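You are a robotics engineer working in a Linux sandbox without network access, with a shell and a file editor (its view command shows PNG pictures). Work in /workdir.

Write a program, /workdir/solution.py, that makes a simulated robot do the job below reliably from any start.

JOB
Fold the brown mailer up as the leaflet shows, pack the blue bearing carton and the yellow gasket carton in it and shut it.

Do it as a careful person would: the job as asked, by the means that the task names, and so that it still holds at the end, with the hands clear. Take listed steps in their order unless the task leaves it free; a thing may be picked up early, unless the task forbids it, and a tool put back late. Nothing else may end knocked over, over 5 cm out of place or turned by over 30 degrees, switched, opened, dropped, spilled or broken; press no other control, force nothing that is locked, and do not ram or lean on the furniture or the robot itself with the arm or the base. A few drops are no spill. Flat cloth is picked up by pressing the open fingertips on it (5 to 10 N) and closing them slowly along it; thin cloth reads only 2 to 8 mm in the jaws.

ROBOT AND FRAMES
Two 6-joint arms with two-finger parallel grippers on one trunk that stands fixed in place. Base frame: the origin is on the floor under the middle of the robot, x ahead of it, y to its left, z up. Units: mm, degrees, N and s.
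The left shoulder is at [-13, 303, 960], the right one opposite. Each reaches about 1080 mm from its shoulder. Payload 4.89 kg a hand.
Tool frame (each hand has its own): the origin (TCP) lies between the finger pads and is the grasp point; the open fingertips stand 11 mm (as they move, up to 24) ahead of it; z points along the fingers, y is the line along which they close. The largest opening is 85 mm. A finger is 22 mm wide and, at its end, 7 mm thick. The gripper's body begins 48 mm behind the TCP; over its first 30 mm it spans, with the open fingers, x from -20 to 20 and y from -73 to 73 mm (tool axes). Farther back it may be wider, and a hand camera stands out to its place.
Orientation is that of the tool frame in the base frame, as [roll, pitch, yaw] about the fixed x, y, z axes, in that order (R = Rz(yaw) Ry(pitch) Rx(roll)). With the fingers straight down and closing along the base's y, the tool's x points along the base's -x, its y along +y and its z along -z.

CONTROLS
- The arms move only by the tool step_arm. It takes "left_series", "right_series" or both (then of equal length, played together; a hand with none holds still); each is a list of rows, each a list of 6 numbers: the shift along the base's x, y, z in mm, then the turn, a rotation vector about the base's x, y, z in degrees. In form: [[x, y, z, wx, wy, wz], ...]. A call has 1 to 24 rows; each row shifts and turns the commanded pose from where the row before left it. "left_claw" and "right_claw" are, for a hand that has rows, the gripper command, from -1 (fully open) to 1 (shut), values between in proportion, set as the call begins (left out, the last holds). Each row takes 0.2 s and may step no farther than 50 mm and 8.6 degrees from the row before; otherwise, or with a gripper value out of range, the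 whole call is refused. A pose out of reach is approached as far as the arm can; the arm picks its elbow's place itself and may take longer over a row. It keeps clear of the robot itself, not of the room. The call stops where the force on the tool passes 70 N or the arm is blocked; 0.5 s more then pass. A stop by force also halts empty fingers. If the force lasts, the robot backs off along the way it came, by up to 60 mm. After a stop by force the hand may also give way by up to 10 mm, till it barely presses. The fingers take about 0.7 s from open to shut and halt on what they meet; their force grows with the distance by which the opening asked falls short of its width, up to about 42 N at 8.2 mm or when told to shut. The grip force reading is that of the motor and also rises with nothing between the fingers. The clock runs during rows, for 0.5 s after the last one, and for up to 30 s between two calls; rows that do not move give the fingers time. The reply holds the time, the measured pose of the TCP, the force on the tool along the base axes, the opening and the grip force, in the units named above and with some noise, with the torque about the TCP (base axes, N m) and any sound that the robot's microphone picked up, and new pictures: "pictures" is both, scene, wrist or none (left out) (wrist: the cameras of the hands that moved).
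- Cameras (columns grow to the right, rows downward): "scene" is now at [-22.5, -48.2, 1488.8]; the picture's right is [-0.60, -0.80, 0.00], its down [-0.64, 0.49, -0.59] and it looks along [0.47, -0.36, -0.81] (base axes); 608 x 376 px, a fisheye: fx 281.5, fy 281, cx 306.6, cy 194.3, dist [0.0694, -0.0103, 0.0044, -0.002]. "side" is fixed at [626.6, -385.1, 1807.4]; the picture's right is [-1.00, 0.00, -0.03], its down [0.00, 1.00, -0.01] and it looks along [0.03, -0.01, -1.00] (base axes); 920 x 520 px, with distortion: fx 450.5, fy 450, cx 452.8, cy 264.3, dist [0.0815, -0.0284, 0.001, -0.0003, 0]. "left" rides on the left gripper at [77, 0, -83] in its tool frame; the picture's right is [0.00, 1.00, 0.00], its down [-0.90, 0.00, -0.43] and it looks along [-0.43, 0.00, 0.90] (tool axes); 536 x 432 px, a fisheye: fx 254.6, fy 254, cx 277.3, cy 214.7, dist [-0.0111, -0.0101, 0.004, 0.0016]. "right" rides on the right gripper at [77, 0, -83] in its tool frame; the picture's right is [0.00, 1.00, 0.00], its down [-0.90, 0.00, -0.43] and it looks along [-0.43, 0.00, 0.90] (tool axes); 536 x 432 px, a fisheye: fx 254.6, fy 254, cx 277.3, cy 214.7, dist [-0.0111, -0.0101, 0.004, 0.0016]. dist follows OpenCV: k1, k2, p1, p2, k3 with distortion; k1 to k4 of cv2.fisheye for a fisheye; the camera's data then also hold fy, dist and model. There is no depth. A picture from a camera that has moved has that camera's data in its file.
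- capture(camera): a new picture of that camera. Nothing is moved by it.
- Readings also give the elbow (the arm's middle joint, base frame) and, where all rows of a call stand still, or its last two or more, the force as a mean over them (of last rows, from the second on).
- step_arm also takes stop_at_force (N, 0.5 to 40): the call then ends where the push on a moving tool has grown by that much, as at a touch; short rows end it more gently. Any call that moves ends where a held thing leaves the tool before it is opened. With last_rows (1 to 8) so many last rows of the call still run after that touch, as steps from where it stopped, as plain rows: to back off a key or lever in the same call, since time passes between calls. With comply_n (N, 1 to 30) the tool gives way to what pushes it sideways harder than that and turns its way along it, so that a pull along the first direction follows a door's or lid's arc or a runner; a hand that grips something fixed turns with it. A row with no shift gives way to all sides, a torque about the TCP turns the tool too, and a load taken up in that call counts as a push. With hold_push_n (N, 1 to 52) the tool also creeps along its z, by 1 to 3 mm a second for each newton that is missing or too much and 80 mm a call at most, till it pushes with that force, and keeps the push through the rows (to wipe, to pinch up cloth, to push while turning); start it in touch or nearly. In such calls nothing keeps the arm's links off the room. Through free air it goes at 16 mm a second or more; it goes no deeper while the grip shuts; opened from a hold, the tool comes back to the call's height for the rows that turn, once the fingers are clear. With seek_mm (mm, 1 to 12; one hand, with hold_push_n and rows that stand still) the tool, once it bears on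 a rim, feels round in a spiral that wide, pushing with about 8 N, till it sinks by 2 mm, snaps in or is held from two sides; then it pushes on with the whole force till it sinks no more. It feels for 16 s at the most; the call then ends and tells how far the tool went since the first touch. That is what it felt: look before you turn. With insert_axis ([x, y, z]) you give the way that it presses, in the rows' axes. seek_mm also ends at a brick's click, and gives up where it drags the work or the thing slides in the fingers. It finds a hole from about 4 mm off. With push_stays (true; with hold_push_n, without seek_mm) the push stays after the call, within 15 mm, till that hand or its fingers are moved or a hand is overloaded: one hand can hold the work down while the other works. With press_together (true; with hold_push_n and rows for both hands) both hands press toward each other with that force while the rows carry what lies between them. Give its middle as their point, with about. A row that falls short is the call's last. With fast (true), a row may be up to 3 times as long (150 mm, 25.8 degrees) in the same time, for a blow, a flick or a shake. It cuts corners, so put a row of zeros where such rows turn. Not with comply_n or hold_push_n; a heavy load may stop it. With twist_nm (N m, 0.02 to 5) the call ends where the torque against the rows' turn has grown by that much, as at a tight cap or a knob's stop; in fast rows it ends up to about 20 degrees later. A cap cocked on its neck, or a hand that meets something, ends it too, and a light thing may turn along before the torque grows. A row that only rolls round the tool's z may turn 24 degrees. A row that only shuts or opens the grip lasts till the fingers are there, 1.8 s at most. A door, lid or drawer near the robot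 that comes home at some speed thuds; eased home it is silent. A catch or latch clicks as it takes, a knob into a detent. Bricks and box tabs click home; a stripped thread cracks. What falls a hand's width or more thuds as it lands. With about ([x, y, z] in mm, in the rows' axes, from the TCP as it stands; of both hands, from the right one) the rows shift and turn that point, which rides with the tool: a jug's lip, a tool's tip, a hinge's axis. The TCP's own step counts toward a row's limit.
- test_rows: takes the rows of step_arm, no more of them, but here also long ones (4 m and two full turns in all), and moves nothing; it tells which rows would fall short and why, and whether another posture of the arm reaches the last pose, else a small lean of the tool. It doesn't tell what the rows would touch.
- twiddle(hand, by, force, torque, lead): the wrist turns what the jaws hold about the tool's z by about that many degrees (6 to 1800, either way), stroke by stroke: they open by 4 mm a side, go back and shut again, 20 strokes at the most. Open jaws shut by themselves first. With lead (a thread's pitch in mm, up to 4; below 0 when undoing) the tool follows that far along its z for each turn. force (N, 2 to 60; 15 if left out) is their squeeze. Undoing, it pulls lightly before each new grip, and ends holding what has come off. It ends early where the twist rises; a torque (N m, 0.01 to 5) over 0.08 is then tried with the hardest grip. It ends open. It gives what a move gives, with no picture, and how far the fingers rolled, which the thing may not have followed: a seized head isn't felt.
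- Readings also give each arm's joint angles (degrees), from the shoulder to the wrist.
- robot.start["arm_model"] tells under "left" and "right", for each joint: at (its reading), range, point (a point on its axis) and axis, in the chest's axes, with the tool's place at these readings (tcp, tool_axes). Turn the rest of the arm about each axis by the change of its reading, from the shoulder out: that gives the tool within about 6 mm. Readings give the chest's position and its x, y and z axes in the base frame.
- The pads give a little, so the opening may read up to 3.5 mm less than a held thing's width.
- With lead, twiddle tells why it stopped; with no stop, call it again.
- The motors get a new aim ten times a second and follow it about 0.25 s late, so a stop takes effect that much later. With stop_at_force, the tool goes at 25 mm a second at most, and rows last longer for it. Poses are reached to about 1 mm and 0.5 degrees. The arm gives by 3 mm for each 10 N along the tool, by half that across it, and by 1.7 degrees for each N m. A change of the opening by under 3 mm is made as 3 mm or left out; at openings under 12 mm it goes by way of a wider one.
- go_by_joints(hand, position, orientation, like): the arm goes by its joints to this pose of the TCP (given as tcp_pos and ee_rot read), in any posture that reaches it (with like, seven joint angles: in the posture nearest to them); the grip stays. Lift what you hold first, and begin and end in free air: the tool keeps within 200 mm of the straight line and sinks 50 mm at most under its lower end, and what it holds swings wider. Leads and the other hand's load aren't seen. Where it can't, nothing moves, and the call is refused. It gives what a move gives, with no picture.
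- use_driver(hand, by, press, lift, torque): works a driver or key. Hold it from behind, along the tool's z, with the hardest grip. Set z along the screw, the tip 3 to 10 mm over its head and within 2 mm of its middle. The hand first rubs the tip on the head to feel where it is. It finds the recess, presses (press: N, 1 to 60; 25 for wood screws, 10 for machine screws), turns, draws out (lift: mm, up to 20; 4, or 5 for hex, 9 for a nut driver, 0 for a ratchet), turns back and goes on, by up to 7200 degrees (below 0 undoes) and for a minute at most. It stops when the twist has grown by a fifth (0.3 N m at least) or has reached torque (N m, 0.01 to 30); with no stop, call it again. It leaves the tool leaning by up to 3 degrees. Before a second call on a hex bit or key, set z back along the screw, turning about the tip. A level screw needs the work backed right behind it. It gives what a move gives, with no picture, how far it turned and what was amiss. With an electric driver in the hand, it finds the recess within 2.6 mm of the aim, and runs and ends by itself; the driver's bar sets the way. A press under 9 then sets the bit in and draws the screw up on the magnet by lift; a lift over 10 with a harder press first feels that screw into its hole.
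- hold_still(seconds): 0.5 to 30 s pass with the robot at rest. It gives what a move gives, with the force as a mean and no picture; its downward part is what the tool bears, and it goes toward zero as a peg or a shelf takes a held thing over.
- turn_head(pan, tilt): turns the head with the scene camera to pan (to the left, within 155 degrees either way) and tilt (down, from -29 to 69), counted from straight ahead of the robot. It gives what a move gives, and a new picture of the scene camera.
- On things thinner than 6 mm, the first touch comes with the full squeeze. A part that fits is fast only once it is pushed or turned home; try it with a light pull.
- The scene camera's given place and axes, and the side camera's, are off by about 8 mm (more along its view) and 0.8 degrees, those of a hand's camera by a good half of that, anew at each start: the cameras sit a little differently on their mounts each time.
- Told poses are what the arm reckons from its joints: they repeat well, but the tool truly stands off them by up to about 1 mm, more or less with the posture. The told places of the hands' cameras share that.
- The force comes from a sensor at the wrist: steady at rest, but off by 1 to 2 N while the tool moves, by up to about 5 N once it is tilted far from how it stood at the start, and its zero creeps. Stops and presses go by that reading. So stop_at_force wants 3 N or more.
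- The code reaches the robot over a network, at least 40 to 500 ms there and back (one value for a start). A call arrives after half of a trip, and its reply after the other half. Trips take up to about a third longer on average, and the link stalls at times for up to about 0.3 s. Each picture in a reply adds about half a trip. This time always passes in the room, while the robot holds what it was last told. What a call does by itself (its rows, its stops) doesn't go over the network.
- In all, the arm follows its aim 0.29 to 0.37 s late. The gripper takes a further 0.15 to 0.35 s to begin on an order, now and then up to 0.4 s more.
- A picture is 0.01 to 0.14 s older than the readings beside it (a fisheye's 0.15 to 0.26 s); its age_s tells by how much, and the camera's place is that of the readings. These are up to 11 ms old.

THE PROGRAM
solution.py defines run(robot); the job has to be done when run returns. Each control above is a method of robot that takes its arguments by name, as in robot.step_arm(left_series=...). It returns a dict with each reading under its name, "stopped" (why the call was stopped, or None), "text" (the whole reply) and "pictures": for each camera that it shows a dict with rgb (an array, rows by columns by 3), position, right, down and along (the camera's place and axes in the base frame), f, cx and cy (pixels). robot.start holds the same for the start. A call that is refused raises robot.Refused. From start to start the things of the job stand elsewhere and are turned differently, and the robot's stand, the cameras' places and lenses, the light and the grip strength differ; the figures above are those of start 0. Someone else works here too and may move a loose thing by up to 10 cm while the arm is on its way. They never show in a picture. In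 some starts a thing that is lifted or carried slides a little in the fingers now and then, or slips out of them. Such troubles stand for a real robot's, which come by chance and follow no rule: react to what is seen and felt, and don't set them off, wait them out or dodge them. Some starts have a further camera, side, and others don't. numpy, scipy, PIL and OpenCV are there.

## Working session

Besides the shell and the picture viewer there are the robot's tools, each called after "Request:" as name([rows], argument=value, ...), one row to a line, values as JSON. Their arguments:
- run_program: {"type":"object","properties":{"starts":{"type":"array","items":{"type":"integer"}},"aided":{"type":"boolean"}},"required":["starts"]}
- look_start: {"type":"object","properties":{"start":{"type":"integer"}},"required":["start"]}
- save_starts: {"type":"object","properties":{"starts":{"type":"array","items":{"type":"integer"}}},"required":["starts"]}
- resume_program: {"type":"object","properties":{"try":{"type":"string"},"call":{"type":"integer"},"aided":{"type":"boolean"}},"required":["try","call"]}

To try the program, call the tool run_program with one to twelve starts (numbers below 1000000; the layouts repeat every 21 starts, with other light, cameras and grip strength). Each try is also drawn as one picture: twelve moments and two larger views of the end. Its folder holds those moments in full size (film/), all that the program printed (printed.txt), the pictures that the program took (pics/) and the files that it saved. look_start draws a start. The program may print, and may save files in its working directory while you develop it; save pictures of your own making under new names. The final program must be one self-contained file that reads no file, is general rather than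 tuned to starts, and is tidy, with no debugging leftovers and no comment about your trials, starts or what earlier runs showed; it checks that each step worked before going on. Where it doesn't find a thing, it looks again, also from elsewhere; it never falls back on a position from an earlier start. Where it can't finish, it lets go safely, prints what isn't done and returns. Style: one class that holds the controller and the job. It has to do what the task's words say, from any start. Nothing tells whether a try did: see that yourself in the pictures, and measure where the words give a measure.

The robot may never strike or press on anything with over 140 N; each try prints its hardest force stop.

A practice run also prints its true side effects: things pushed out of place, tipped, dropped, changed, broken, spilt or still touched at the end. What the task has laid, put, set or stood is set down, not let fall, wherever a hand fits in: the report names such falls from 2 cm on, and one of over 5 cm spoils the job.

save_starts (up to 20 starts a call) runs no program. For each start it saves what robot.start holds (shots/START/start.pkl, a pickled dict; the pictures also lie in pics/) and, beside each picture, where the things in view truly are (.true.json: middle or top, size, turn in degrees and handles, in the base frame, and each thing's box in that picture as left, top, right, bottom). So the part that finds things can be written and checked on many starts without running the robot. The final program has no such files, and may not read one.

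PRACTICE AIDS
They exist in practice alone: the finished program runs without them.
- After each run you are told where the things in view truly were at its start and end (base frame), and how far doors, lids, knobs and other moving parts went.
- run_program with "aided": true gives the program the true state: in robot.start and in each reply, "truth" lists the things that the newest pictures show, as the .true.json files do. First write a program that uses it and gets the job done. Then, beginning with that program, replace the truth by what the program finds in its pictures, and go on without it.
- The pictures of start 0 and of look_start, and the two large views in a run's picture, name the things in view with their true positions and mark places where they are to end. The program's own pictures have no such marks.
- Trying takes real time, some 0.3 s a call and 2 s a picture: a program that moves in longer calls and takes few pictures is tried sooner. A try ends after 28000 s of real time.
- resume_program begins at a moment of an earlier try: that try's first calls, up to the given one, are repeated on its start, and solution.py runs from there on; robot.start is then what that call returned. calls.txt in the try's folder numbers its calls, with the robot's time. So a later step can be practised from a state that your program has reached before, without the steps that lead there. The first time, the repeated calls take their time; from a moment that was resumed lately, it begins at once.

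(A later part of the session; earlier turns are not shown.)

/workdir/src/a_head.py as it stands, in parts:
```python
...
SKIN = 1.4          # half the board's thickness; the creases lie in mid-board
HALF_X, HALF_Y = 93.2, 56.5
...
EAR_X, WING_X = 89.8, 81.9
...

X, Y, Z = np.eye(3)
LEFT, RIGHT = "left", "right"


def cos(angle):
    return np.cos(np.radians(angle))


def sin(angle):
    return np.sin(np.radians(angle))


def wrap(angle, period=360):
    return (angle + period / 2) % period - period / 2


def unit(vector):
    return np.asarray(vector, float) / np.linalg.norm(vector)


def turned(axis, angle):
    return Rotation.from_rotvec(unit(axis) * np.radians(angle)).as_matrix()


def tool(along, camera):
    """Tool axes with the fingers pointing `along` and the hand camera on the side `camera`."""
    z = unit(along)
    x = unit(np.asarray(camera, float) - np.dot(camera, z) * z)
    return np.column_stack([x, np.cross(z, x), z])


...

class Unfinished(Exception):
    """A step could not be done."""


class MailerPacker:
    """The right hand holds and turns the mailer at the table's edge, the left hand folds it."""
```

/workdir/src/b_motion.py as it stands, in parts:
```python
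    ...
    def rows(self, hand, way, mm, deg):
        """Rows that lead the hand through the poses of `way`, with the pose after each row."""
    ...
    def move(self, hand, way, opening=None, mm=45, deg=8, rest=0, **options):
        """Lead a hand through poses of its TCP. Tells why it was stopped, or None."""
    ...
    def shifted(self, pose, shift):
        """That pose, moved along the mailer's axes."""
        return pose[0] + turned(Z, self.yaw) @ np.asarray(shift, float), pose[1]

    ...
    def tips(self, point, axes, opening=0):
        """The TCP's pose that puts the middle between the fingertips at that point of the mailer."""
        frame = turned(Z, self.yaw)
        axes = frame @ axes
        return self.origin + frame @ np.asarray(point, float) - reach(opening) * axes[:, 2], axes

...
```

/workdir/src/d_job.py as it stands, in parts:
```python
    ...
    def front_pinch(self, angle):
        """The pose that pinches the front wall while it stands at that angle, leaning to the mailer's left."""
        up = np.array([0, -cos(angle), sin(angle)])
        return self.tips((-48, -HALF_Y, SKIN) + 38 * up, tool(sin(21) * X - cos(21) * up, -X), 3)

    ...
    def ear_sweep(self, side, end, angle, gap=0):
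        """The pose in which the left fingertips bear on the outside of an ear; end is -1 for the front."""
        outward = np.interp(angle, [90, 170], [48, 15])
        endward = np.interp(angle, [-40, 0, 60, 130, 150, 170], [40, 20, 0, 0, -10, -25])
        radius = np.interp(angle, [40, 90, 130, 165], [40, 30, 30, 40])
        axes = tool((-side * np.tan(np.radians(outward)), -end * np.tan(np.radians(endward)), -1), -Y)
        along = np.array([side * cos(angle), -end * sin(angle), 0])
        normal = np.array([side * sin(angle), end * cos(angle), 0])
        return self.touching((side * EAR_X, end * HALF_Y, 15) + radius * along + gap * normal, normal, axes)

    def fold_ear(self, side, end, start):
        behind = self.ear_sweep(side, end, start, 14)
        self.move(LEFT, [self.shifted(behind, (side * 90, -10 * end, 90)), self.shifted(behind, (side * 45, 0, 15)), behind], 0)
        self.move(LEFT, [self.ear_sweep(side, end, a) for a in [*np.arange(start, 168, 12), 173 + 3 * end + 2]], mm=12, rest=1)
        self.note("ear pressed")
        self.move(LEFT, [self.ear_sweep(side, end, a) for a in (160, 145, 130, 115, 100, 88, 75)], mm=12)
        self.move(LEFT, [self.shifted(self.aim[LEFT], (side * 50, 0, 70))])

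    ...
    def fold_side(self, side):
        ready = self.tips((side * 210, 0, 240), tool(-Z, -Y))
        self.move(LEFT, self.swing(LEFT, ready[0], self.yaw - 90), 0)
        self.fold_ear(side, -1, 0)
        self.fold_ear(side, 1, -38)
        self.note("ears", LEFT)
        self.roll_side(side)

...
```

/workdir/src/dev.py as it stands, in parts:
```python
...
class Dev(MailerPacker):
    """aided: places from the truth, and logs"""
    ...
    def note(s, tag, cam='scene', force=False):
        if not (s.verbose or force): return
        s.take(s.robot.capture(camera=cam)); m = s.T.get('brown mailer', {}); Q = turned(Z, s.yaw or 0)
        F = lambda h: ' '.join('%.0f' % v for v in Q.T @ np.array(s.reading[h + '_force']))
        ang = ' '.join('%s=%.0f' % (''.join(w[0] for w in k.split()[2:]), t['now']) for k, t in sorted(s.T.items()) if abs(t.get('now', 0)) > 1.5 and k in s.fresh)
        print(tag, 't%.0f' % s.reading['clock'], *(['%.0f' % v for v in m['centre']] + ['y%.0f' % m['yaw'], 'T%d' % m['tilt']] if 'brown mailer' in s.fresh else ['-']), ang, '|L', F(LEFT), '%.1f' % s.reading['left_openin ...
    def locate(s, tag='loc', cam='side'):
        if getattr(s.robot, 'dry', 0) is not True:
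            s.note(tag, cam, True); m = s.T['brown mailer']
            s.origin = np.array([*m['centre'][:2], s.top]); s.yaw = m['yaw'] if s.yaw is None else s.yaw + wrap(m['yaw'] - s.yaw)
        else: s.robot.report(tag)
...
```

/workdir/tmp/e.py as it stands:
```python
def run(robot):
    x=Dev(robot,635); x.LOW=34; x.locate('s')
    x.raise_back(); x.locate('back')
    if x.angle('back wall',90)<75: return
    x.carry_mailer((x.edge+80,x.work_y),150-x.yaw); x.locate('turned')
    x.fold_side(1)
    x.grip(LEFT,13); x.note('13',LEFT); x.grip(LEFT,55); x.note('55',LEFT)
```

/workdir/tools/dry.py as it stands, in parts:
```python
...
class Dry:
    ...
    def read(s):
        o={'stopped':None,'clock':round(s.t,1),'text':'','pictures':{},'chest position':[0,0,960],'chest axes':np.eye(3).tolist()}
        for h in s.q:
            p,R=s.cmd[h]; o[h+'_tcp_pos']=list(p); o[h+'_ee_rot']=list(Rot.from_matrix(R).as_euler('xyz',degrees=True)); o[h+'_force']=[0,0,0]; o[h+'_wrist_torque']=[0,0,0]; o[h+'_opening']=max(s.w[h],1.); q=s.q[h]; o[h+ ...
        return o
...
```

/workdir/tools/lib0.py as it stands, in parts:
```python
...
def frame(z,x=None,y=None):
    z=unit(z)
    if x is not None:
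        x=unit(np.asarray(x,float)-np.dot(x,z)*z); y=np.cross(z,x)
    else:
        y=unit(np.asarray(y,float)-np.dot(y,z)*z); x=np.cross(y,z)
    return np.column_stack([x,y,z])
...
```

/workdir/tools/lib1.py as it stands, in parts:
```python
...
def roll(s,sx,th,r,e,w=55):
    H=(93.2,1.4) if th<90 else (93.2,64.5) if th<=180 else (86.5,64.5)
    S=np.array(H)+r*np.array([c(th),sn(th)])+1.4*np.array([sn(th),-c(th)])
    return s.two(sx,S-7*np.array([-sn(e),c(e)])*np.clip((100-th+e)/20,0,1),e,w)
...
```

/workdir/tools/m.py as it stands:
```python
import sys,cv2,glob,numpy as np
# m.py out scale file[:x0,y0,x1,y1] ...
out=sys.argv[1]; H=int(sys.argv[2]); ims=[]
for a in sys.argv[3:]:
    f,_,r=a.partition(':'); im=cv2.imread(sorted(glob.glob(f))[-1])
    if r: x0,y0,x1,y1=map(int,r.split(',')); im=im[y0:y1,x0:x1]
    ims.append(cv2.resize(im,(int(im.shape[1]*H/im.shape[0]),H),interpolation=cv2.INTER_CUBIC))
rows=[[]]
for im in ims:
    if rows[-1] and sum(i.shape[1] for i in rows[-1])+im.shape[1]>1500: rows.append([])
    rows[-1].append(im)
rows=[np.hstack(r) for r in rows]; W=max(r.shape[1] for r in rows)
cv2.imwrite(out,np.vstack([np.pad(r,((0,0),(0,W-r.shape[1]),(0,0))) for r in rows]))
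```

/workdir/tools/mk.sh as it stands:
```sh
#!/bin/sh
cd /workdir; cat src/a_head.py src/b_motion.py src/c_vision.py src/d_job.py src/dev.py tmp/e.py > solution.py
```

```bash
cd /workdir
python3 - <<'E'
s=open('src/a_head.py').read()
s=s.replace('''X, Y, Z = np.eye(3)
''','''X, Y, Z = np.eye(3)


def mirrored(points):
    return points + [(-x, y) for x, y in points[::-1]]


# The blank's panels as they lie flat: the panel that each hangs on, a point of that crease, the way
# from the crease into the panel, and its outline.
PANELS = {
    "base": (None, (0, 0), (0, 1), mirrored([(HALF_X, -HALF_Y), (HALF_X, HALF_Y)])),
    "front": ("base", (0, -HALF_Y), (0, -1), mirrored([(90, -HALF_Y), (90, -120), (10.5, -120), (7.5, -112.5), (1, -109.5)])[::-1]),
    "back": ("base", (0, HALF_Y), (0, 1), mirrored([(90, HALF_Y), (90, 119.3)])),
    "lid": ("back", (0, 119.3), (0, 1), mirrored([(82, 119.3), (82, 229.1)])),
    "tuck": ("lid", (0, 229.1), (0, 1), mirrored([(77, 229.1), (77, 265), (75.5, 272.5), (71, 279.5), (64.5, 284), (57, 285.5)])),
}
for s, hand in ((-1, "left"), (1, "right")):
    ear = [(EAR_X, 59.5), (140, 59.5), (142, 62), (142, 101), (117, 115.5), (EAR_X, 117.3)]
    for name, (parent, x, outline) in {
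        "outer": ("base", HALF_X, [(HALF_X, -57.5), (156.3, -57.5), (156.3, 57.5), (HALF_X, 57.5)]),
        "top": (hand + " outer", 156.3, [(156.3, -53.5), (163, -53.5), (163, 53.5), (156.3, 53.5)]),
        "inner": (hand + " top", 163, [(163, -53.5), (223, -50.5), (223, -39), (225.7, -37), (225.7, -21), (223, -19),
                                       (223, 19), (225.7, 21), (225.7, 37), (223, 39), (223, 50.5), (163, 53.5)]),
        "back ear": ("back", EAR_X, ear),
        "front ear": ("front", EAR_X, [(x, -y) for x, y in ear[::-1]]),
        "wing": ("lid", WING_X, [(WING_X, 121), (90, 123), (104, 130), (116.5, 140.5), (135.5, 168), (135.5, 202), (WING_X, 223)]),
    }.items():
        PANELS[f"{hand} {name}"] = (parent, (s * x, 0), (s, 0), [(s * x, y) for x, y in outline][::s])
''')
s=s.replace('''class Unfinished''','''def folded(angles):
    """For each panel, the turn and shift that take it from the flat blank to its place at these crease angles."""
    places = {None: (np.eye(3), np.zeros(3))}
    for name, (parent, crease, inward, _) in PANELS.items():
        turn, pivot = turned((inward[1], -inward[0], 0), angles.get(name, 0)), np.array([*crease, SKIN])
        axes, shift = places[parent]
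        places[name] = axes @ turn, shift + axes @ (pivot - turn @ pivot)
    return places


class Unfinished''')
open('src/a_head.py','w').write(s)
E
cat > tools/gp.py <<'E'
"""gripper point cloud and distance to the mailer's panels"""
import sys; sys.path.insert(0,'/workdir')
import numpy as np, cv2, solution as S
def box(x,y,z,st=3.5):
    g=np.meshgrid(*[np.linspace(a,b,int(abs(b-a)/st)+2) for a,b in(x,y,z)],indexing='ij'); m=np.zeros(g[0].shape,bool)
    m[[0,-1]]=m[:,[0,-1]]=m[:,:,[0,-1]]=True
    return np.stack(g,-1)[m]
def link(a,b,hx,r):
    a,b=np.array(a),np.array(b); u=(b-a)/np.linalg.norm(b-a); n=np.array([u[1],-u[0]]); P=box((-hx,hx),(-r,r),(-.7*r,np.linalg.norm(b-a)+.7*r))
    return np.c_[P[:,0],a+P[:,1:2]*n+P[:,2:]*u]
def cyl(r,z0,z1):
    t=np.linspace(0,6.28,40); return np.vstack([np.c_[q*np.cos(t),q*np.sin(t),np.full(40,z)] for z in np.arange(z0,z1+1,(z1-z0)/int((z1-z0)/7)) for q in ([r] if z<z1-1 else [r,.7*r])])
_c={}
def grip(w):
    w=round(w)
    if w in _c: return _c[w]
    jy=w/2+7.5; ang=np.arcsin((jy-13.2)/57.5); jz=60.9+57.5*np.cos(ang); th=np.radians(40.06)-ang
    fo=(jy+18,jz-6.5); dv=(30.6+31.5*np.cos(th)+3.76*np.sin(th),54.9+31.5*np.sin(th)-3.76*np.cos(th)); tip=jz+44.5
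    parts={'pad':box((-11,11),(w/2,w/2+7.5),(tip-37.5,tip),2.5),'follower':np.vstack([link(fo,(jy,jz),11,6),link((jy+2,jz),(jy-1,jz+22),9,4)]),'coupler':np.vstack([link(fo,dv,13,6),link(dv,(30.6,54.9),7,7)]),'spring':link((13.2,60.9),(jy,jz),19.5,5.5)}
    parts={k:np.vstack([P,P*[1,-1,1]]) for k,P in parts.items()}
    parts['body']=np.vstack([box((-20,20),(-38,38),(50,74),5),cyl(39,-20,56)]); parts['wrist']=cyl(47,-150,-20)
    parts['cam']=np.vstack([box((58,100),(-22,22),(18,62),6),box((30,70),(-15,15),(-10,20),6)])
    _c[w]={k:P-[0,0,139] for k,P in parts.items()}; return _c[w]
def segd(Q,poly):
    A=np.array(poly,float); B=np.roll(A,-1,0); D=B-A; V=Q[:,None]-A; t=np.clip((V*D).sum(2)/(D*D).sum(1),0,1)
    d=np.linalg.norm(V-t[...,None]*D,axis=2).min(1)
    with np.errstate(all='ignore'): c=((A[:,1]>Q[:,1:])!=(B[:,1]>Q[:,1:]))&(Q[:,:1]<A[:,0]+V[...,1]*D[:,0]/D[:,1])
    return np.where(c.sum(1)%2,-d,d)
def clear(pose,w,fold,lim=8,skip=()):
    """pose in the mailer's frame. {panel:(gap,part)}; negative = how deep"""
    p,R=pose; out={}; F=S.folded(fold); G={k:p+P@R.T for k,P in grip(w).items()}
    for name,(_,_,_,poly) in S.PANELS.items():
        if name in skip: continue
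        A,t=F[name]; best=(99,'')
        for k,P in G.items():
            Q=(P-t)@A; h=Q[:,2]-1.4; m=np.abs(h)<30
            if not m.any(): continue
            Q=Q[m]; h=h[m]; d=segd(Q[:,:2],poly); g=np.hypot(np.maximum(d,0),np.maximum(np.abs(h)-1.4,0)).min()
            if g<1.5:
                i=d<0
                if i.any(): g=min(g,-min(h[i].max()+1.4,1.4-h[i].min(),-d[np.abs(h)<3].min() if (np.abs(h)<3).any() else 99))
            if g<best[0]: best=(g,k)
        if best[0]<lim: out[name]=(round(best[0]),best[1])
    z=min((P[:,2].min(),k) for k,P in G.items())
    if z[0]<lim-3: out['floor']=(round(z[0]),z[1])
    return out
def gap(p1,w1,p2,w2):
    from scipy.spatial import cKDTree
    A,B=[np.vstack([p[0]+P@p[1].T for P in grip(w).values()]) for p,w in((p1,w1),(p2,w2))]
    return cKDTree(A).query(B)[0].min()
class R0:
    start={h+k:v for h in('left','right') for k,v in(('_ee_rot',[0,0,0]),('_tcp_pos',[0,0,0]))}
def packer():
    x=S.MailerPacker(R0()); x.origin=np.zeros(3); x.yaw=0; x.top=0; return x
E
tools/mk.sh; cat > tmp/c.py <<'E'
import sys; sys.path.insert(0,'tools')
from gp import *
x=packer(); f={'front':90,'back':85,'lid':-6,'right front ear':92,'left back ear':-35}
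for a in (-38,-20,0,20,40,60,80,100,120,135,150,160,170,178):
    f['right back ear']=min(a,172); p=x.ear_sweep(1,1,a); print(a,clear(p,0,f),round(gap(p,0,x.front_pinch(90),3)))
E
python3 tmp/c.py
```

```text
-38 {'right back ear': (-2, 'pad')} 198
-20 {'right back ear': (-1, 'pad')} 196
0 {'right outer': (7, 'pad'), 'right back ear': (-2, 'pad')} 195
20 {'right outer': (0, 'pad'), 'right back ear': (-1, 'pad'), 'floor': (2, 'pad')} 191
40 {'right outer': (0, 'pad'), 'right back ear': (-1, 'pad'), 'floor': (3, 'pad')} 180
60 {'right outer': (1, 'pad'), 'right back ear': (-1, 'pad'), 'floor': (4, 'pad')} 166
80 {'right outer': (1, 'pad'), 'right back ear': (-1, 'pad'), 'floor': (4, 'pad')} 155
100 {'base': (4, 'pad'), 'right outer': (2, 'pad'), 'right back ear': (0, 'pad'), 'floor': (5, 'pad')} 137
120 {'base': (4, 'pad'), 'right outer': (7, 'pad'), 'right back ear': (0, 'pad')} 129
135 {'base': (4, 'pad'), 'right back ear': (0, 'pad'), 'right front ear': (6, 'spring')} 121
150 {'base': (3, 'pad'), 'right back ear': (1, 'pad'), 'right front ear': (4, 'spring')} 99
160 {'base': (1, 'pad'), 'right back ear': (1, 'pad'), 'right front ear': (3, 'spring'), 'floor': (4, 'pad')} 83
170 {'base': (0, 'pad'), 'front': (4, 'cam'), 'back': (8, 'pad'), 'right back ear': (1, 'pad'), 'right front ear': (6, 'spring'), 'floor': (2, 'pad')} 69
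178 {'base': (1, 'pad'), 'front': (2, 'cam'), 'back': (2, 'pad'), 'right back ear': (-4, 'pad'), 'right front ear': (5, 'cam'), 'floor': (4, 'pad')} 66
```

```bash
cd /workdir; grep -nE "^(back|front|turned|ear)" runs/032*/printed.txt | cut -c1-150 | head -14; awk '$2>186 && $2<226' runs/032*/calls.txt | tr '\n' ';'; cat > tmp/c.py <<'E'
import sys; sys.path.insert(0,'tools')
from gp import *
x=packer(); f={'front':90,'back':85,'lid':-6,'right front ear':92,'left back ear':-35,'right back ear':-35}
x.aim['left']=x.shifted(x.ear_sweep(1,-1,75),(50,0,70)); behind=x.ear_sweep(1,1,-38,14)
for p in x.rows('left',[x.shifted(behind,(90,-10,90)),x.shifted(behind,(45,0,15)),behind],45,8)[1]: print(p[0].round(),clear(p,0,f,25))
E
python3 tmp/c.py
```

```text
2:back 105 t144 711 -122 741 y55 T0 bw=104 fw=46 |L -1 4 -3 0.0 |R -1 -3 25 85.5
4:back set t150 711 -122 741 y55 T0 bw=47 fw=46 |L -2 1 -3 0.0 |R 1 0 -0 85.1
5:front low t162 710 -123 741 y55 T0 bw=46 fw=34 |L -2 1 -3 0.0 |R 1 -0 1 2.6
6:back 105 t164 712 -124 752 y55 T10 bw=97 fw=44 |L -1 5 -1 0.0 |R 1 -3 1 2.6
7:back 145 t167 716 -127 744 y54 T3 bw=139 fw=39 lbe=-6 rbe=-6 |L 0 11 3 0.0 |R 2 -13 2 3.3
8:back 155 t169 717 -127 741 y54 T0 bw=144 fw=36 lbe=-16 rbe=-16 |L 1 15 8 0.0 |R 1 -13 1 3.3
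9:back 162 t171 720 -129 741 y54 T0 bw=149 fw=38 lbe=-28 l=-6 rbe=-28 |L 2 25 14 0.0 |R 1 -18 2 3.6
11:back 168 t173 721 -129 741 y53 T0 bw=153 fw=38 lbe=-43 l=-11 rbe=-43 tf=-2 |L 1 26 18 0.0 |R 1 -20 2 4.0
13:back 174 t175 721 -129 741 y53 T0 bw=161 fw=38 lbe=-70 l=-21 rbe=-70 tf=-4 |L 0 17 14 0.0 |R 1 -20 2 4.0
14:back t189 711 -123 741 y55 T0 bw=88 fw=90 lbe=-35 l=-6 |L 0 0 -1 0.0 |R -0 -1 1 3.3
15:turned t193 716 -122 742 y150 T0 bw=86 fw=90 lbe=-35 l=-6 |L 0 -0 -0 0.0 |R 0 -0 2 3.3
16:ear pressed t206 716 -122 742 y150 T0 bw=85 fw=90 lbe=-35 rbe=-35 rfe=169 |L 1 1 -2 0.0 |R -0 -2 4 3.3
17:ear pressed t220 716 -123 742 y151 T0 bw=79 fw=90 l=-8 rbe=172 rfe=92 rlw=8 |L 0 -2 -1 0.0 |R -1 0 3 2.6
18:ears t225 716 -122 742 y150 T0 bw=79 fw=90 lbe=-30 rbe=96 rfe=92 rlw=8 |L 1 1 -2 0.0 |R -1 -0 2 3.3
101 186.1 s step_arm;102 188.6 s step_arm;103 188.9 s capture;104 192.8 s step_arm;105 193.1 s capture;106 197.4 s step_arm;107 200.6 s step_arm;108 205.7 s step_arm;109 206.1 s capture;110 209.4 s step_arm;111 210.8 s step_arm;112 213.4 s step_arm;113 219.1 s step_arm;114 220.3 s step_arm;115 220.6 s capture;116 223.9 s step_arm;117 225.3 s step_arm;118 225.6 s capture;[181.  -1. 102.] {}
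[190.  34. 108.] {}
[199.  69. 114.] {}
[209. 104. 121.] {}
[186. 109.  83.] {}
[164. 114.  46.] {'right back ear': (14, 'pad')}
[141. 114.  38.] {'right back ear': (3, 'pad'), 'floor': (15, 'pad')}
[119. 114.  31.] {'right back ear': (14, 'pad'), 'floor': (8, 'pad')}
```

```bash
cd /workdir; cat > tmp/e.py <<'E'
def run(robot):
    x=Dev(robot,635); x.locate('s'); side=end=1
    behind = x.ear_sweep(side, end, -38, 14)
    for i,p in enumerate([x.shifted(behind, (side * 90, -10 * end, 90)), x.shifted(behind, (side * 45, 0, 15)), behind]):
        x.move(LEFT,[p],0); x.note('ap%d'%i,LEFT)
    for g in ((-38,-26,-14),(-2,10,22),(34,46,58),(70,82,94),(106,118,130),(142,154),(166,),(172,),(160,145,130),(115,100,88,75)):
        x.move(LEFT,[x.ear_sweep(1,1,a) for a in g],mm=12); x.note('e%d'%g[-1],LEFT)
E
tools/mk.sh
```

```text
(no output)
```

Request:
resume_program(try="runs/032_start4", call=111, aided=true)

```text
start 4: the program ran to its end; ended at 239 s after 27 calls; force stops 0; side effects: spares box front is still touched; picture: runs/033_start4/film.png
truly, at the start (base frame, mm): brown mailer middle [789.0, -264.0, 741.0], turned -86.0 degrees; blue bearing carton middle [809.0, 65.0, 749.0], turned 123.0 degrees; brown mailer inside top [793.0, -263.0, 743.0], turned -86.0 degrees; yellow gasket carton middle [760.0, -614.0, 750.0], turned 70.0 degrees; brown mailer left inner wall middle [777.0, -70.0, 741.0], turned to 0.0 degrees (shut 90.0, open 0.0); brown mailer left front ear middle [695.0, -154.0, 741.0], turned to -0.0 degrees (shut 90.0, open 0.0); brown mailer left wall top middle [779.0, -104.0, 741.0], turned to 0.0 degrees (shut 90.0, open 0.0); brown mailer left outer wall middle [781.0, -139.0, 741.0], turned to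 -0.0 degrees (shut 90.0, open 0.0); brown mailer right front ear middle [710.0, -384.0, 741.0], turned to -0.0 degrees (shut 90.0, open 0.0); brown mailer front wall middle [701.0, -269.0, 741.0], turned to 0.0 degrees (shut 90.0, open 0.0); brown mailer left back ear middle [868.0, -143.0, 741.0], turned to 0.0 degrees (shut 90.0, open 0.0); brown mailer right inner wall middle [801.0, -457.0, 741.0], turned to 0.0 degrees (shut 90.0, open 0.0); brown mailer right wall top middle [799.0, -423.0, 741.0], turned to 0.0 degrees (shut 90.0, open 0.0); brown mailer right outer wall middle [797.0, -388.0, 741.0], turned to -0.0 degrees (shut 90.0, open 0.0)
truly, at the end (base frame, mm): brown mailer middle [716.0, -122.0, 742.0], turned 150.0 degrees; blue bearing carton middle [800.0, 235.0, 749.0], turned 90.0 degrees; brown mailer inside top [714.0, -126.0, 743.0], turned 150.0 degrees; yellow gasket carton middle [760.0, -614.0, 750.0], turned 70.0 degrees; brown mailer right back ear middle [621.0, -111.0, 776.0], turned to 92.9 degrees (shut 90.0, open 0.0); brown mailer right outer wall middle [608.0, -60.0, 742.0], turned to -0.0 degrees (shut 90.0, open 0.0); brown mailer right wall top middle [577.0, -43.0, 742.0], turned to 0.1 degrees (shut 90.0, open 0.0); brown mailer front wall middle [744.0, -74.0, 773.0], turned to 90.3 degrees (shut 90.0, open 0.0); brown mailer left front ear middle [844.0, -131.0, 772.0], turned to 0.1 degrees (shut 90.0, open 0.0); brown mailer right front ear middle [654.0, -51.0, 772.0], turned to 91.9 degrees (shut 90.0, open 0.0); brown mailer right inner wall middle [548.0, -26.0, 742.0], turned to -0.0 degrees (shut 90.0, open 0.0); brown mailer right lid wing middle [584.0, -142.0, 857.0], turned to 7.9 degrees (shut 90.0, open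 0.0); brown mailer left outer wall middle [825.0, -184.0, 742.0], turned to 0.7 degrees (shut 90.0, open 0.0); brown mailer back wall middle [685.0, -177.0, 773.0], turned to 79.3 degrees (shut 90.0, open 0.0); brown mailer left wall top middle [855.0, -202.0, 742.0], turned to 0.2 degrees (shut 90.0, open 0.0); brown mailer left back ear middle [776.0, -243.0, 769.0], turned to -31.1 degrees (shut 90.0, open 0.0)
truly, parts that move: brown mailer left inner wall turns from 90 (shut) to 0 (open) degrees: 0 at the start, 0 to 0 on the way, 0 at the end; brown mailer left front ear turns from 90 (shut) to 0 (open) degrees: -0 at the start, -0 to 0.1 on the way, 0.1 at the end; brown mailer left wall top turns from 90 (shut) to 0 (open) degrees: 0 at the start, 0 to 0.2 on the way, 0.2 at the end; brown mailer left outer wall turns from 90 (shut) to 0 (open) degrees: -0 at the start, -0 to 1 on the way, 0.7 at the end; brown mailer right front ear turns from 90 (shut) to 0 (open) degrees: -0 at the start, -0 to 169.3 on the way, 91.9 at the end; brown mailer front wall turns from 90 (shut) to 0 (open) degrees: 0 at the start, 0 to 90.5 on the way, 90.3 at the end; brown mailer left back ear turns from 90 (shut) to 0 (open) degrees: 0 at the start, -70.3 to 0.5 on the way, -31.1 at the end; brown mailer right inner wall turns from 90 (shut) to 0 (open) degrees: 0 at the start, 0 to 0 on the way, -0 at the end
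s t211 716 -122 742 y150 T0 bw=85 fw=90 lbe=-35 rbe=-35 rfe=92 |L -1 -0 -2 0.0 |R 0 0 4 3.3
ap0 t213 716 -122 742 y150 T0 bw=85 fw=90 lbe=-35 l=-6 rbe=-35 rfe=92 |L 1 2 -2 0.0 |R 1 -2 3 3.3
ap1 t215 716 -122 742 y150 T0 bw=85 fw=90 lbe=-35 rbe=-35 |L 1 2 -2 0.0 |R 2 -2 4 3.3
ap2 t217 716 -122 742 y150 T0 bw=85 fw=90 lbe=-35 rbe=-35 |L 1 2 -2 0.0 |R 2 -1 4 3.3
e-14 t219 716 -122 742 y150 T0 bw=85 fw=90 lbe=-35 rbe=-15 rfe=92 |L 1 2 -2 0.0 |R 1 -1 3 3.3
e22 t221 716 -121 742 y150 T0 bw=85 fw=90 lbe=-35 rbe=21 rfe=92 |L 1 2 -2 0.0 |R 0 -1 3 3.3
e58 t223 716 -122 742 y150 T0 bw=85 fw=90 lbe=-35 rbe=56 rfe=92 |L 2 2 -3 0.0 |R -0 -1 3 3.3
e94 t226 716 -122 742 y150 T0 bw=85 fw=90 lbe=-35 rbe=90 rfe=92 |L 2 2 -2 0.0 |R -1 -2 3 3.3
e130 t228 717 -127 743 y153 T1 bw=88 fw=90 l=-6 rbe=111 rfe=92 |L 6 1 -3 0.0 |R -5 -1 5 3.6
e154 t230 716 -123 742 y151 T0 bw=80 fw=90 l=-8 rbe=147 rfe=92 rlw=8 |L 1 -1 -1 0.0 |R -1 -0 3 3.3
e166 t232 716 -123 742 y151 T0 bw=80 fw=90 l=-8 rbe=160 rfe=92 rlw=8 |L 1 -1 -1 0.0 |R -1 -1 3 2.6
e172 t234 716 -123 742 y151 T0 bw=80 fw=90 l=-8 rbe=166 rfe=92 rlw=8 |L 0 -1 -0 0.0 |R -0 -0 3 2.6
e130 t236 716 -123 742 y150 T0 bw=79 fw=90 l=-8 rbe=123 rfe=92 rlw=8 |L 1 0 -1 0.0 |R -0 -1 2 2.6
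e75 t239 716 -122 742 y150 T0 bw=79 fw=90 lbe=-31 rbe=93 rfe=92 rlw=8 |L 1 1 -2 0.0 |R -0 -1 2 3.3
```

```bash
cd /workdir; ls runs/033_start4/film; P=runs/033_start4/film; python3 tools/m.py tmp/m.png 480 $P/06*:200,100,400,300 $P/07*:200,100,400,300 $P/08*:200,100,400,300  runs/031_start4/pics/129_side.png:300,150,700,520 start0/pics/000_scene.png; cat > tmp/c.py <<'E'
import sys; sys.path.insert(0,'tools')
from gp import *
x=packer(); f={'front':90,'back':85,'lid':-6,'right front ear':92,'left back ear':-35}
for a in (60,80,100,110,120,130,140,150,160,170):
    f['right back ear']=min(a,172); p=x.ear_sweep(1,1,a); print(a,clear(p,0,f,30,[k for k in S.PANELS if k not in('lid','right wing','back','tuck')]))
E
python3 tmp/c.py
```

```text
00_120s.png
01_128s.png
02_135s.png
03_144s.png
04_154s.png
05_162s.png
06_181s.png
07_193s.png
08_206s.png
09_217s.png
10_230s.png
11_239s.png
60 {'back': (20, 'pad'), 'right wing': (19, 'coupler'), 'floor': (4, 'pad')}
80 {'back': (11, 'pad'), 'right wing': (16, 'coupler'), 'floor': (4, 'pad')}
100 {'back': (29, 'pad'), 'right wing': (27, 'body'), 'floor': (5, 'pad')}
110 {'back': (26, 'spring'), 'right wing': (20, 'body'), 'floor': (6, 'pad')}
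120 {'back': (22, 'spring'), 'lid': (29, 'spring'), 'right wing': (13, 'body'), 'floor': (6, 'pad')}
130 {'back': (18, 'spring'), 'lid': (22, 'spring'), 'right wing': (8, 'body'), 'floor': (7, 'pad')}
140 {'back': (20, 'spring'), 'lid': (22, 'spring'), 'right wing': (15, 'body'), 'floor': (7, 'pad')}
150 {'back': (18, 'pad'), 'lid': (22, 'spring'), 'right wing': (22, 'body'), 'floor': (6, 'pad')}
160 {'back': (14, 'pad'), 'lid': (24, 'spring'), 'right wing': (26, 'spring'), 'floor': (4, 'pad')}
170 {'back': (8, 'pad'), 'lid': (23, 'spring'), 'right wing': (27, 'spring'), 'floor': (2, 'pad')}
```

View /workdir/tmp/m.png

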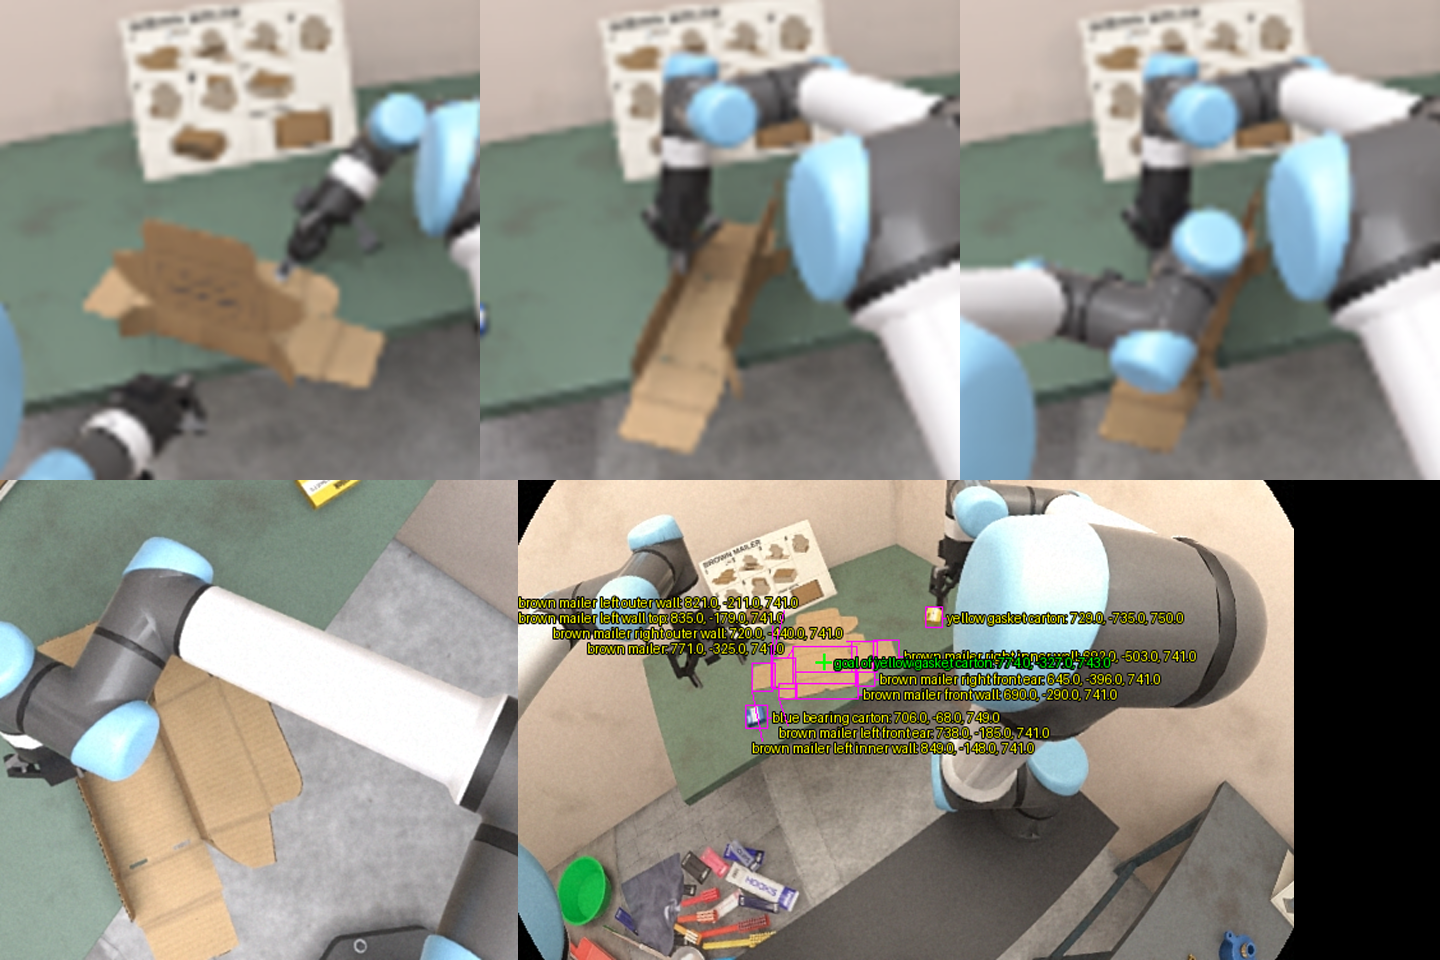

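```bash
cd /workdir; sed -i 's/cyl(39,-20,56)/cyl(47,-20,56)/; s/cyl(47,-150,-20)/cyl(50,-150,-20)/' tools/gp.py; python3 - <<'E'
s=open('src/d_job.py').read()
s=s.replace("endward = np.interp(angle, [-40, 0, 60, 130, 150, 170], [40, 20, 0, 0, -10, -25])",
"endward = np.interp(angle, [-40, 0, 60, 90, 130, 170], [40, 20, 0, -5, -16, -20] if end > 0 else [40, 20, 0, 0, 0, -18])")
s=s.replace("(side * EAR_X, end * HALF_Y, 15)","(side * EAR_X, end * HALF_Y, 18)")
open('src/d_job.py','w').write(s)
E
tools/mk.sh; cat > tmp/c.py <<'E'
import sys; sys.path.insert(0,'tools')
from gp import *
x=packer(); f={'front':90,'back':86,'lid':-4,'left back ear':-35}
for end,nm in((1,'back'),(-1,'front')):
  for a in (-38,-10,20,50,80,100,110,120,130,140,150,160,170):
    if a<0 and end<0: continue
    f['right %s ear'%nm]=a; p=x.ear_sweep(1,end,a); print(nm,a,clear(p,0,f,16,['base']),round(gap(p,0,x.front_pinch(90),3)))
  f['right %s ear'%nm]=93
E
python3 tmp/c.py | sed "s/'//g; s/right //g"
```

```text
back -38 {back ear: (-2, pad), floor: (11, pad)} 198
back -10 {outer: (15, pad), back ear: (-1, pad), floor: (12, pad)} 194
back 20 {outer: (3, pad), top: (15, follower), back ear: (-1, pad), floor: (5, pad)} 190
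back 50 {outer: (4, pad), back ear: (-1, pad), wing: (12, coupler), floor: (7, pad)} 172
back 80 {back: (11, pad), outer: (4, pad), back ear: (-1, pad), wing: (16, coupler), floor: (7, pad)} 154
back 100 {outer: (4, pad), back ear: (-1, pad), floor: (7, pad)} 137
back 110 {outer: (5, pad), back ear: (0, pad), floor: (6, pad)} 131
back 120 {outer: (8, pad), back ear: (0, pad), floor: (6, pad)} 127
back 130 {outer: (12, pad), back ear: (0, pad), floor: (6, pad)} 118
back 140 {back ear: (1, pad), floor: (6, pad)} 105
back 150 {back ear: (1, pad), front ear: (16, cam), floor: (6, pad)} 93
back 160 {back: (14, pad), back ear: (1, pad), front ear: (16, cam), floor: (7, pad)} 82
back 170 {front: (13, cam), back: (8, pad), back ear: (1, pad), front ear: (15, cam), floor: (7, pad)} 74
front 20 {outer: (3, pad), top: (15, follower), front ear: (0, pad), floor: (5, pad)} 165
front 50 {outer: (4, pad), front ear: (0, pad), floor: (7, pad)} 154
front 80 {front: (10, pad), outer: (4, pad), front ear: (0, pad), floor: (7, pad)} 136
front 100 {outer: (5, pad), back ear: (10, pad), front ear: (0, pad), floor: (8, pad)} 127
front 110 {outer: (6, pad), back ear: (11, pad), front ear: (0, pad), floor: (9, pad)} 122
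front 120 {outer: (9, pad), back ear: (10, spring), front ear: (0, pad), floor: (9, pad)} 117
front 130 {front: (14, spring), outer: (12, pad), back ear: (11, spring), front ear: (0, pad), floor: (10, pad)} 113
front 140 {front: (15, spring), back ear: (9, spring), front ear: (0, pad), floor: (10, pad)} 106
front 150 {front: (15, spring), back ear: (8, spring), front ear: (0, pad), floor: (9, pad)} 94
front 160 {front: (13, pad), back ear: (9, spring), front ear: (0, pad), floor: (9, pad)} 82
front 170 {front: (7, pad), lid: (12, wrist), tuck: (12, wrist), back ear: (12, spring), front ear: (0, pad), wing: (10, wrist), floor: (8, pad)} 71
```

```bash
cd /workdir; python3 - <<'E'
s=open('src/d_job.py').read()
s=s.replace("""        self.fold_ear(side, -1, 0)
        self.fold_ear(side, 1, -38)
""","""        self.fold_ear(side, 1, -38)
        self.fold_ear(side, -1, 0)
""")
s=s.replace("173 + 3 * end + 2]","174 + 2 * end]")
open('src/d_job.py','w').write(s)
E
cat > tmp/e.py <<'E'
def run(robot):
    x=Dev(robot,635); x.locate('s')
    x.fold_side(1)
    x.grip(LEFT,13); x.note('13',LEFT); x.grip(LEFT,55); x.note('55',LEFT)
E
tools/mk.sh; cat > tmp/c.py <<'E'
import sys; sys.path.insert(0,'tools')
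from gp import *
x=packer(); f={'front':90,'back':86,'lid':-4,'left back ear':-35,'right back ear':-35}
x.aim['left']=x.tips((210,0,240),S.tool(-S.Z,-S.Y))
for end,st in((1,-38),(-1,0)):
    behind=x.ear_sweep(1,end,st,14)
    for p in x.rows('left',[x.shifted(behind,(90,-10*end,90)),x.shifted(behind,(45,0,15)),behind],45,8)[1]: print(p[0].round(),clear(p,0,f,15))
    f['right back ear']=93;x.aim['left']=x.shifted(x.ear_sweep(1,end,75),(50,0,70))
E
python3 tmp/c.py
```

```text
[210.  15. 244.] {}
[210.  30. 224.] {}
[209.  45. 204.] {}
[209.  60. 184.] {}
[209.  74. 164.] {}
[209.  89. 144.] {}
[209. 104. 124.] {}
[186. 109.  86.] {}
[164. 114.  49.] {'right back ear': (15, 'pad')}
[141. 114.  41.] {'right back ear': (4, 'pad')}
[119. 114.  34.] {'right back ear': (15, 'pad'), 'floor': (11, 'pad')}
[193.  -3. 106.] {}
[214. -40. 114.] {}
[235. -78. 122.] {}
[212. -83.  84.] {}
[190. -88.  47.] {}
[167. -88.  39.] {'right front ear': (15, 'pad')}
[145. -88.  32.] {'right front ear': (14, 'pad'), 'floor': (9, 'pad')}
```

Request:
resume_program(try="runs/032_start4", call=105, aided=true)

```text
start 4: the program crashed; ended at 200 s after 3 calls; force stops 0; side effects: spares box front is still touched; picture: runs/034_start4/film.png
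truly, at the start (base frame, mm): brown mailer middle [789.0, -264.0, 741.0], turned -86.0 degrees; blue bearing carton middle [809.0, 65.0, 749.0], turned 123.0 degrees; brown mailer inside top [793.0, -263.0, 743.0], turned -86.0 degrees; yellow gasket carton middle [760.0, -614.0, 750.0], turned 70.0 degrees; brown mailer left inner wall middle [777.0, -70.0, 741.0], turned to 0.0 degrees (shut 90.0, open 0.0); brown mailer left front ear middle [695.0, -154.0, 741.0], turned to -0.0 degrees (shut 90.0, open 0.0); brown mailer left wall top middle [779.0, -104.0, 741.0], turned to 0.0 degrees (shut 90.0, open 0.0); brown mailer left outer wall middle [781.0, -139.0, 741.0], turned to -0.0 degrees (shut 90.0, open 0.0); brown mailer right front ear middle [710.0, -384.0, 741.0], turned to -0.0 degrees (shut 90.0, open 0.0); brown mailer front wall middle [701.0, -269.0, 741.0], turned to 0.0 degrees (shut 90.0, open 0.0); brown mailer left back ear middle [868.0, -143.0, 741.0], turned to 0.0 degrees (shut 90.0, open 0.0); brown mailer right inner wall middle [801.0, -457.0, 741.0], turned to 0.0 degrees (shut 90.0, open 0.0); brown mailer right wall top middle [799.0, -423.0, 741.0], turned to 0.0 degrees (shut 90.0, open 0.0); brown mailer right outer wall middle [797.0, -388.0, 741.0], turned to -0.0 degrees (shut 90.0, open 0.0)
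truly, at the end (base frame, mm): brown mailer middle [716.0, -122.0, 742.0], turned 150.0 degrees; blue bearing carton middle [800.0, 235.0, 749.0], turned 90.0 degrees; brown mailer inside top [714.0, -125.0, 743.0], turned 150.0 degrees; yellow gasket carton middle [760.0, -614.0, 750.0], turned 70.0 degrees; brown mailer front wall middle [744.0, -73.0, 773.0], turned to 90.4 degrees (shut 90.0, open 0.0); brown mailer left front ear middle [843.0, -130.0, 772.0], turned to 0.1 degrees (shut 90.0, open 0.0); brown mailer left outer wall middle [824.0, -184.0, 742.0], turned to 0.1 degrees (shut 90.0, open 0.0); brown mailer right lid wing middle [589.0, -131.0, 859.0], turned to 0.1 degrees (shut 90.0, open 0.0); brown mailer back wall middle [686.0, -173.0, 773.0], turned to 85.8 degrees (shut 90.0, open 0.0); brown mailer left wall top middle [854.0, -202.0, 742.0], turned to 0.2 degrees (shut 90.0, open 0.0); brown mailer left back ear middle [775.0, -240.0, 771.0], turned to -34.8 degrees (shut 90.0, open 0.0); brown mailer left lid wing middle [772.0, -236.0, 859.0], turned to 0.4 degrees (shut 90.0, open 0.0); brown mailer lid middle [680.0, -184.0, 858.0], turned to -6.3 degrees (shut 90.0, open 0.0); brown mailer left inner wall middle [884.0, -219.0, 742.0], turned to 0.0 degrees (shut 90.0, open 0.0); brown mailer right front ear middle [644.0, -16.0, 772.0], turned to 0.1 degrees (shut 90.0, open 0.0); brown mailer right back ear middle [584.0, -130.0, 771.0], turned to -34.7 degrees (shut 90.0, open 0.0)
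truly, parts that move: brown mailer left inner wall turns from 90 (shut) to 0 (open) degrees: 0 at the start, 0 to 0 on the way, 0 at the end; brown mailer left front ear turns from 90 (shut) to 0 (open) degrees: -0 at the start, -0 to 0.1 on the way, 0.1 at the end; brown mailer left wall top turns from 90 (shut) to 0 (open) degrees: 0 at the start, 0 to 0.2 on the way, 0.2 at the end; brown mailer left outer wall turns from 90 (shut) to 0 (open) degrees: -0 at the start, -0 to 0.7 on the way, 0.1 at the end; brown mailer right front ear turns from 90 (shut) to 0 (open) degrees: -0 at the start, -0 to 0.1 on the way, 0.1 at the end; brown mailer front wall turns from 90 (shut) to 0 (open) degrees: 0 at the start, 0 to 90.4 on the way, 90.4 at the end; brown mailer left back ear turns from 90 (shut) to 0 (open) degrees: 0 at the start, -70.3 to 0.5 on the way, -34.8 at the end; brown mailer right inner wall turns from 90 (shut) to 0 (open) degrees: 0 at the start, 0 to 0 on the way, -0 at the end
s t193 716 -122 742 y150 T0 bw=86 fw=90 lbe=-35 l=-6 |L 0 1 -1 0.0 |R -1 1 4 3.3
Traceback (most recent call last):
  File "solution.py", line 429, in run
    x.fold_side(1)
    ~~~~~~~~~~~^^^
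  File "solution.py", line 376, in fold_side
    self.fold_ear(side, 1, -38)
    ~~~~~~~~~~~~~^^^^^^^^^^^^^^
  File "solution.py", line 339, in fold_ear
    self.move(LEFT, [self.shifted(behind, (side * 90, -10 * end, 90)), self.shifted(behind, (side * 45, 0, 15)), behind], 0)
    ~~~~~~~~~^^^^^^^^^^^^^^^^^^^^^^^^^^^^^^^^^^^^^^^^^^^^^^^^^^^^^^^^^^^^^^^^^^^^^^^^^^^^^^^^^^^^^^^^^^^^^^^^^^^^^^^^^^^^^^^
  File "solution.py", line 409, in move
    r = super().move(hand, way, opening, **kw)
  File "solution.py", line 150, in move
    raise Unfinished(f"the {hand} hand fell short: {short[0]}")
<run_path>.Unfinished: the left hand fell short: row 5 (row 5: the arm would meet the other arm; short by 22.0 mm and 7.0 degrees)
```

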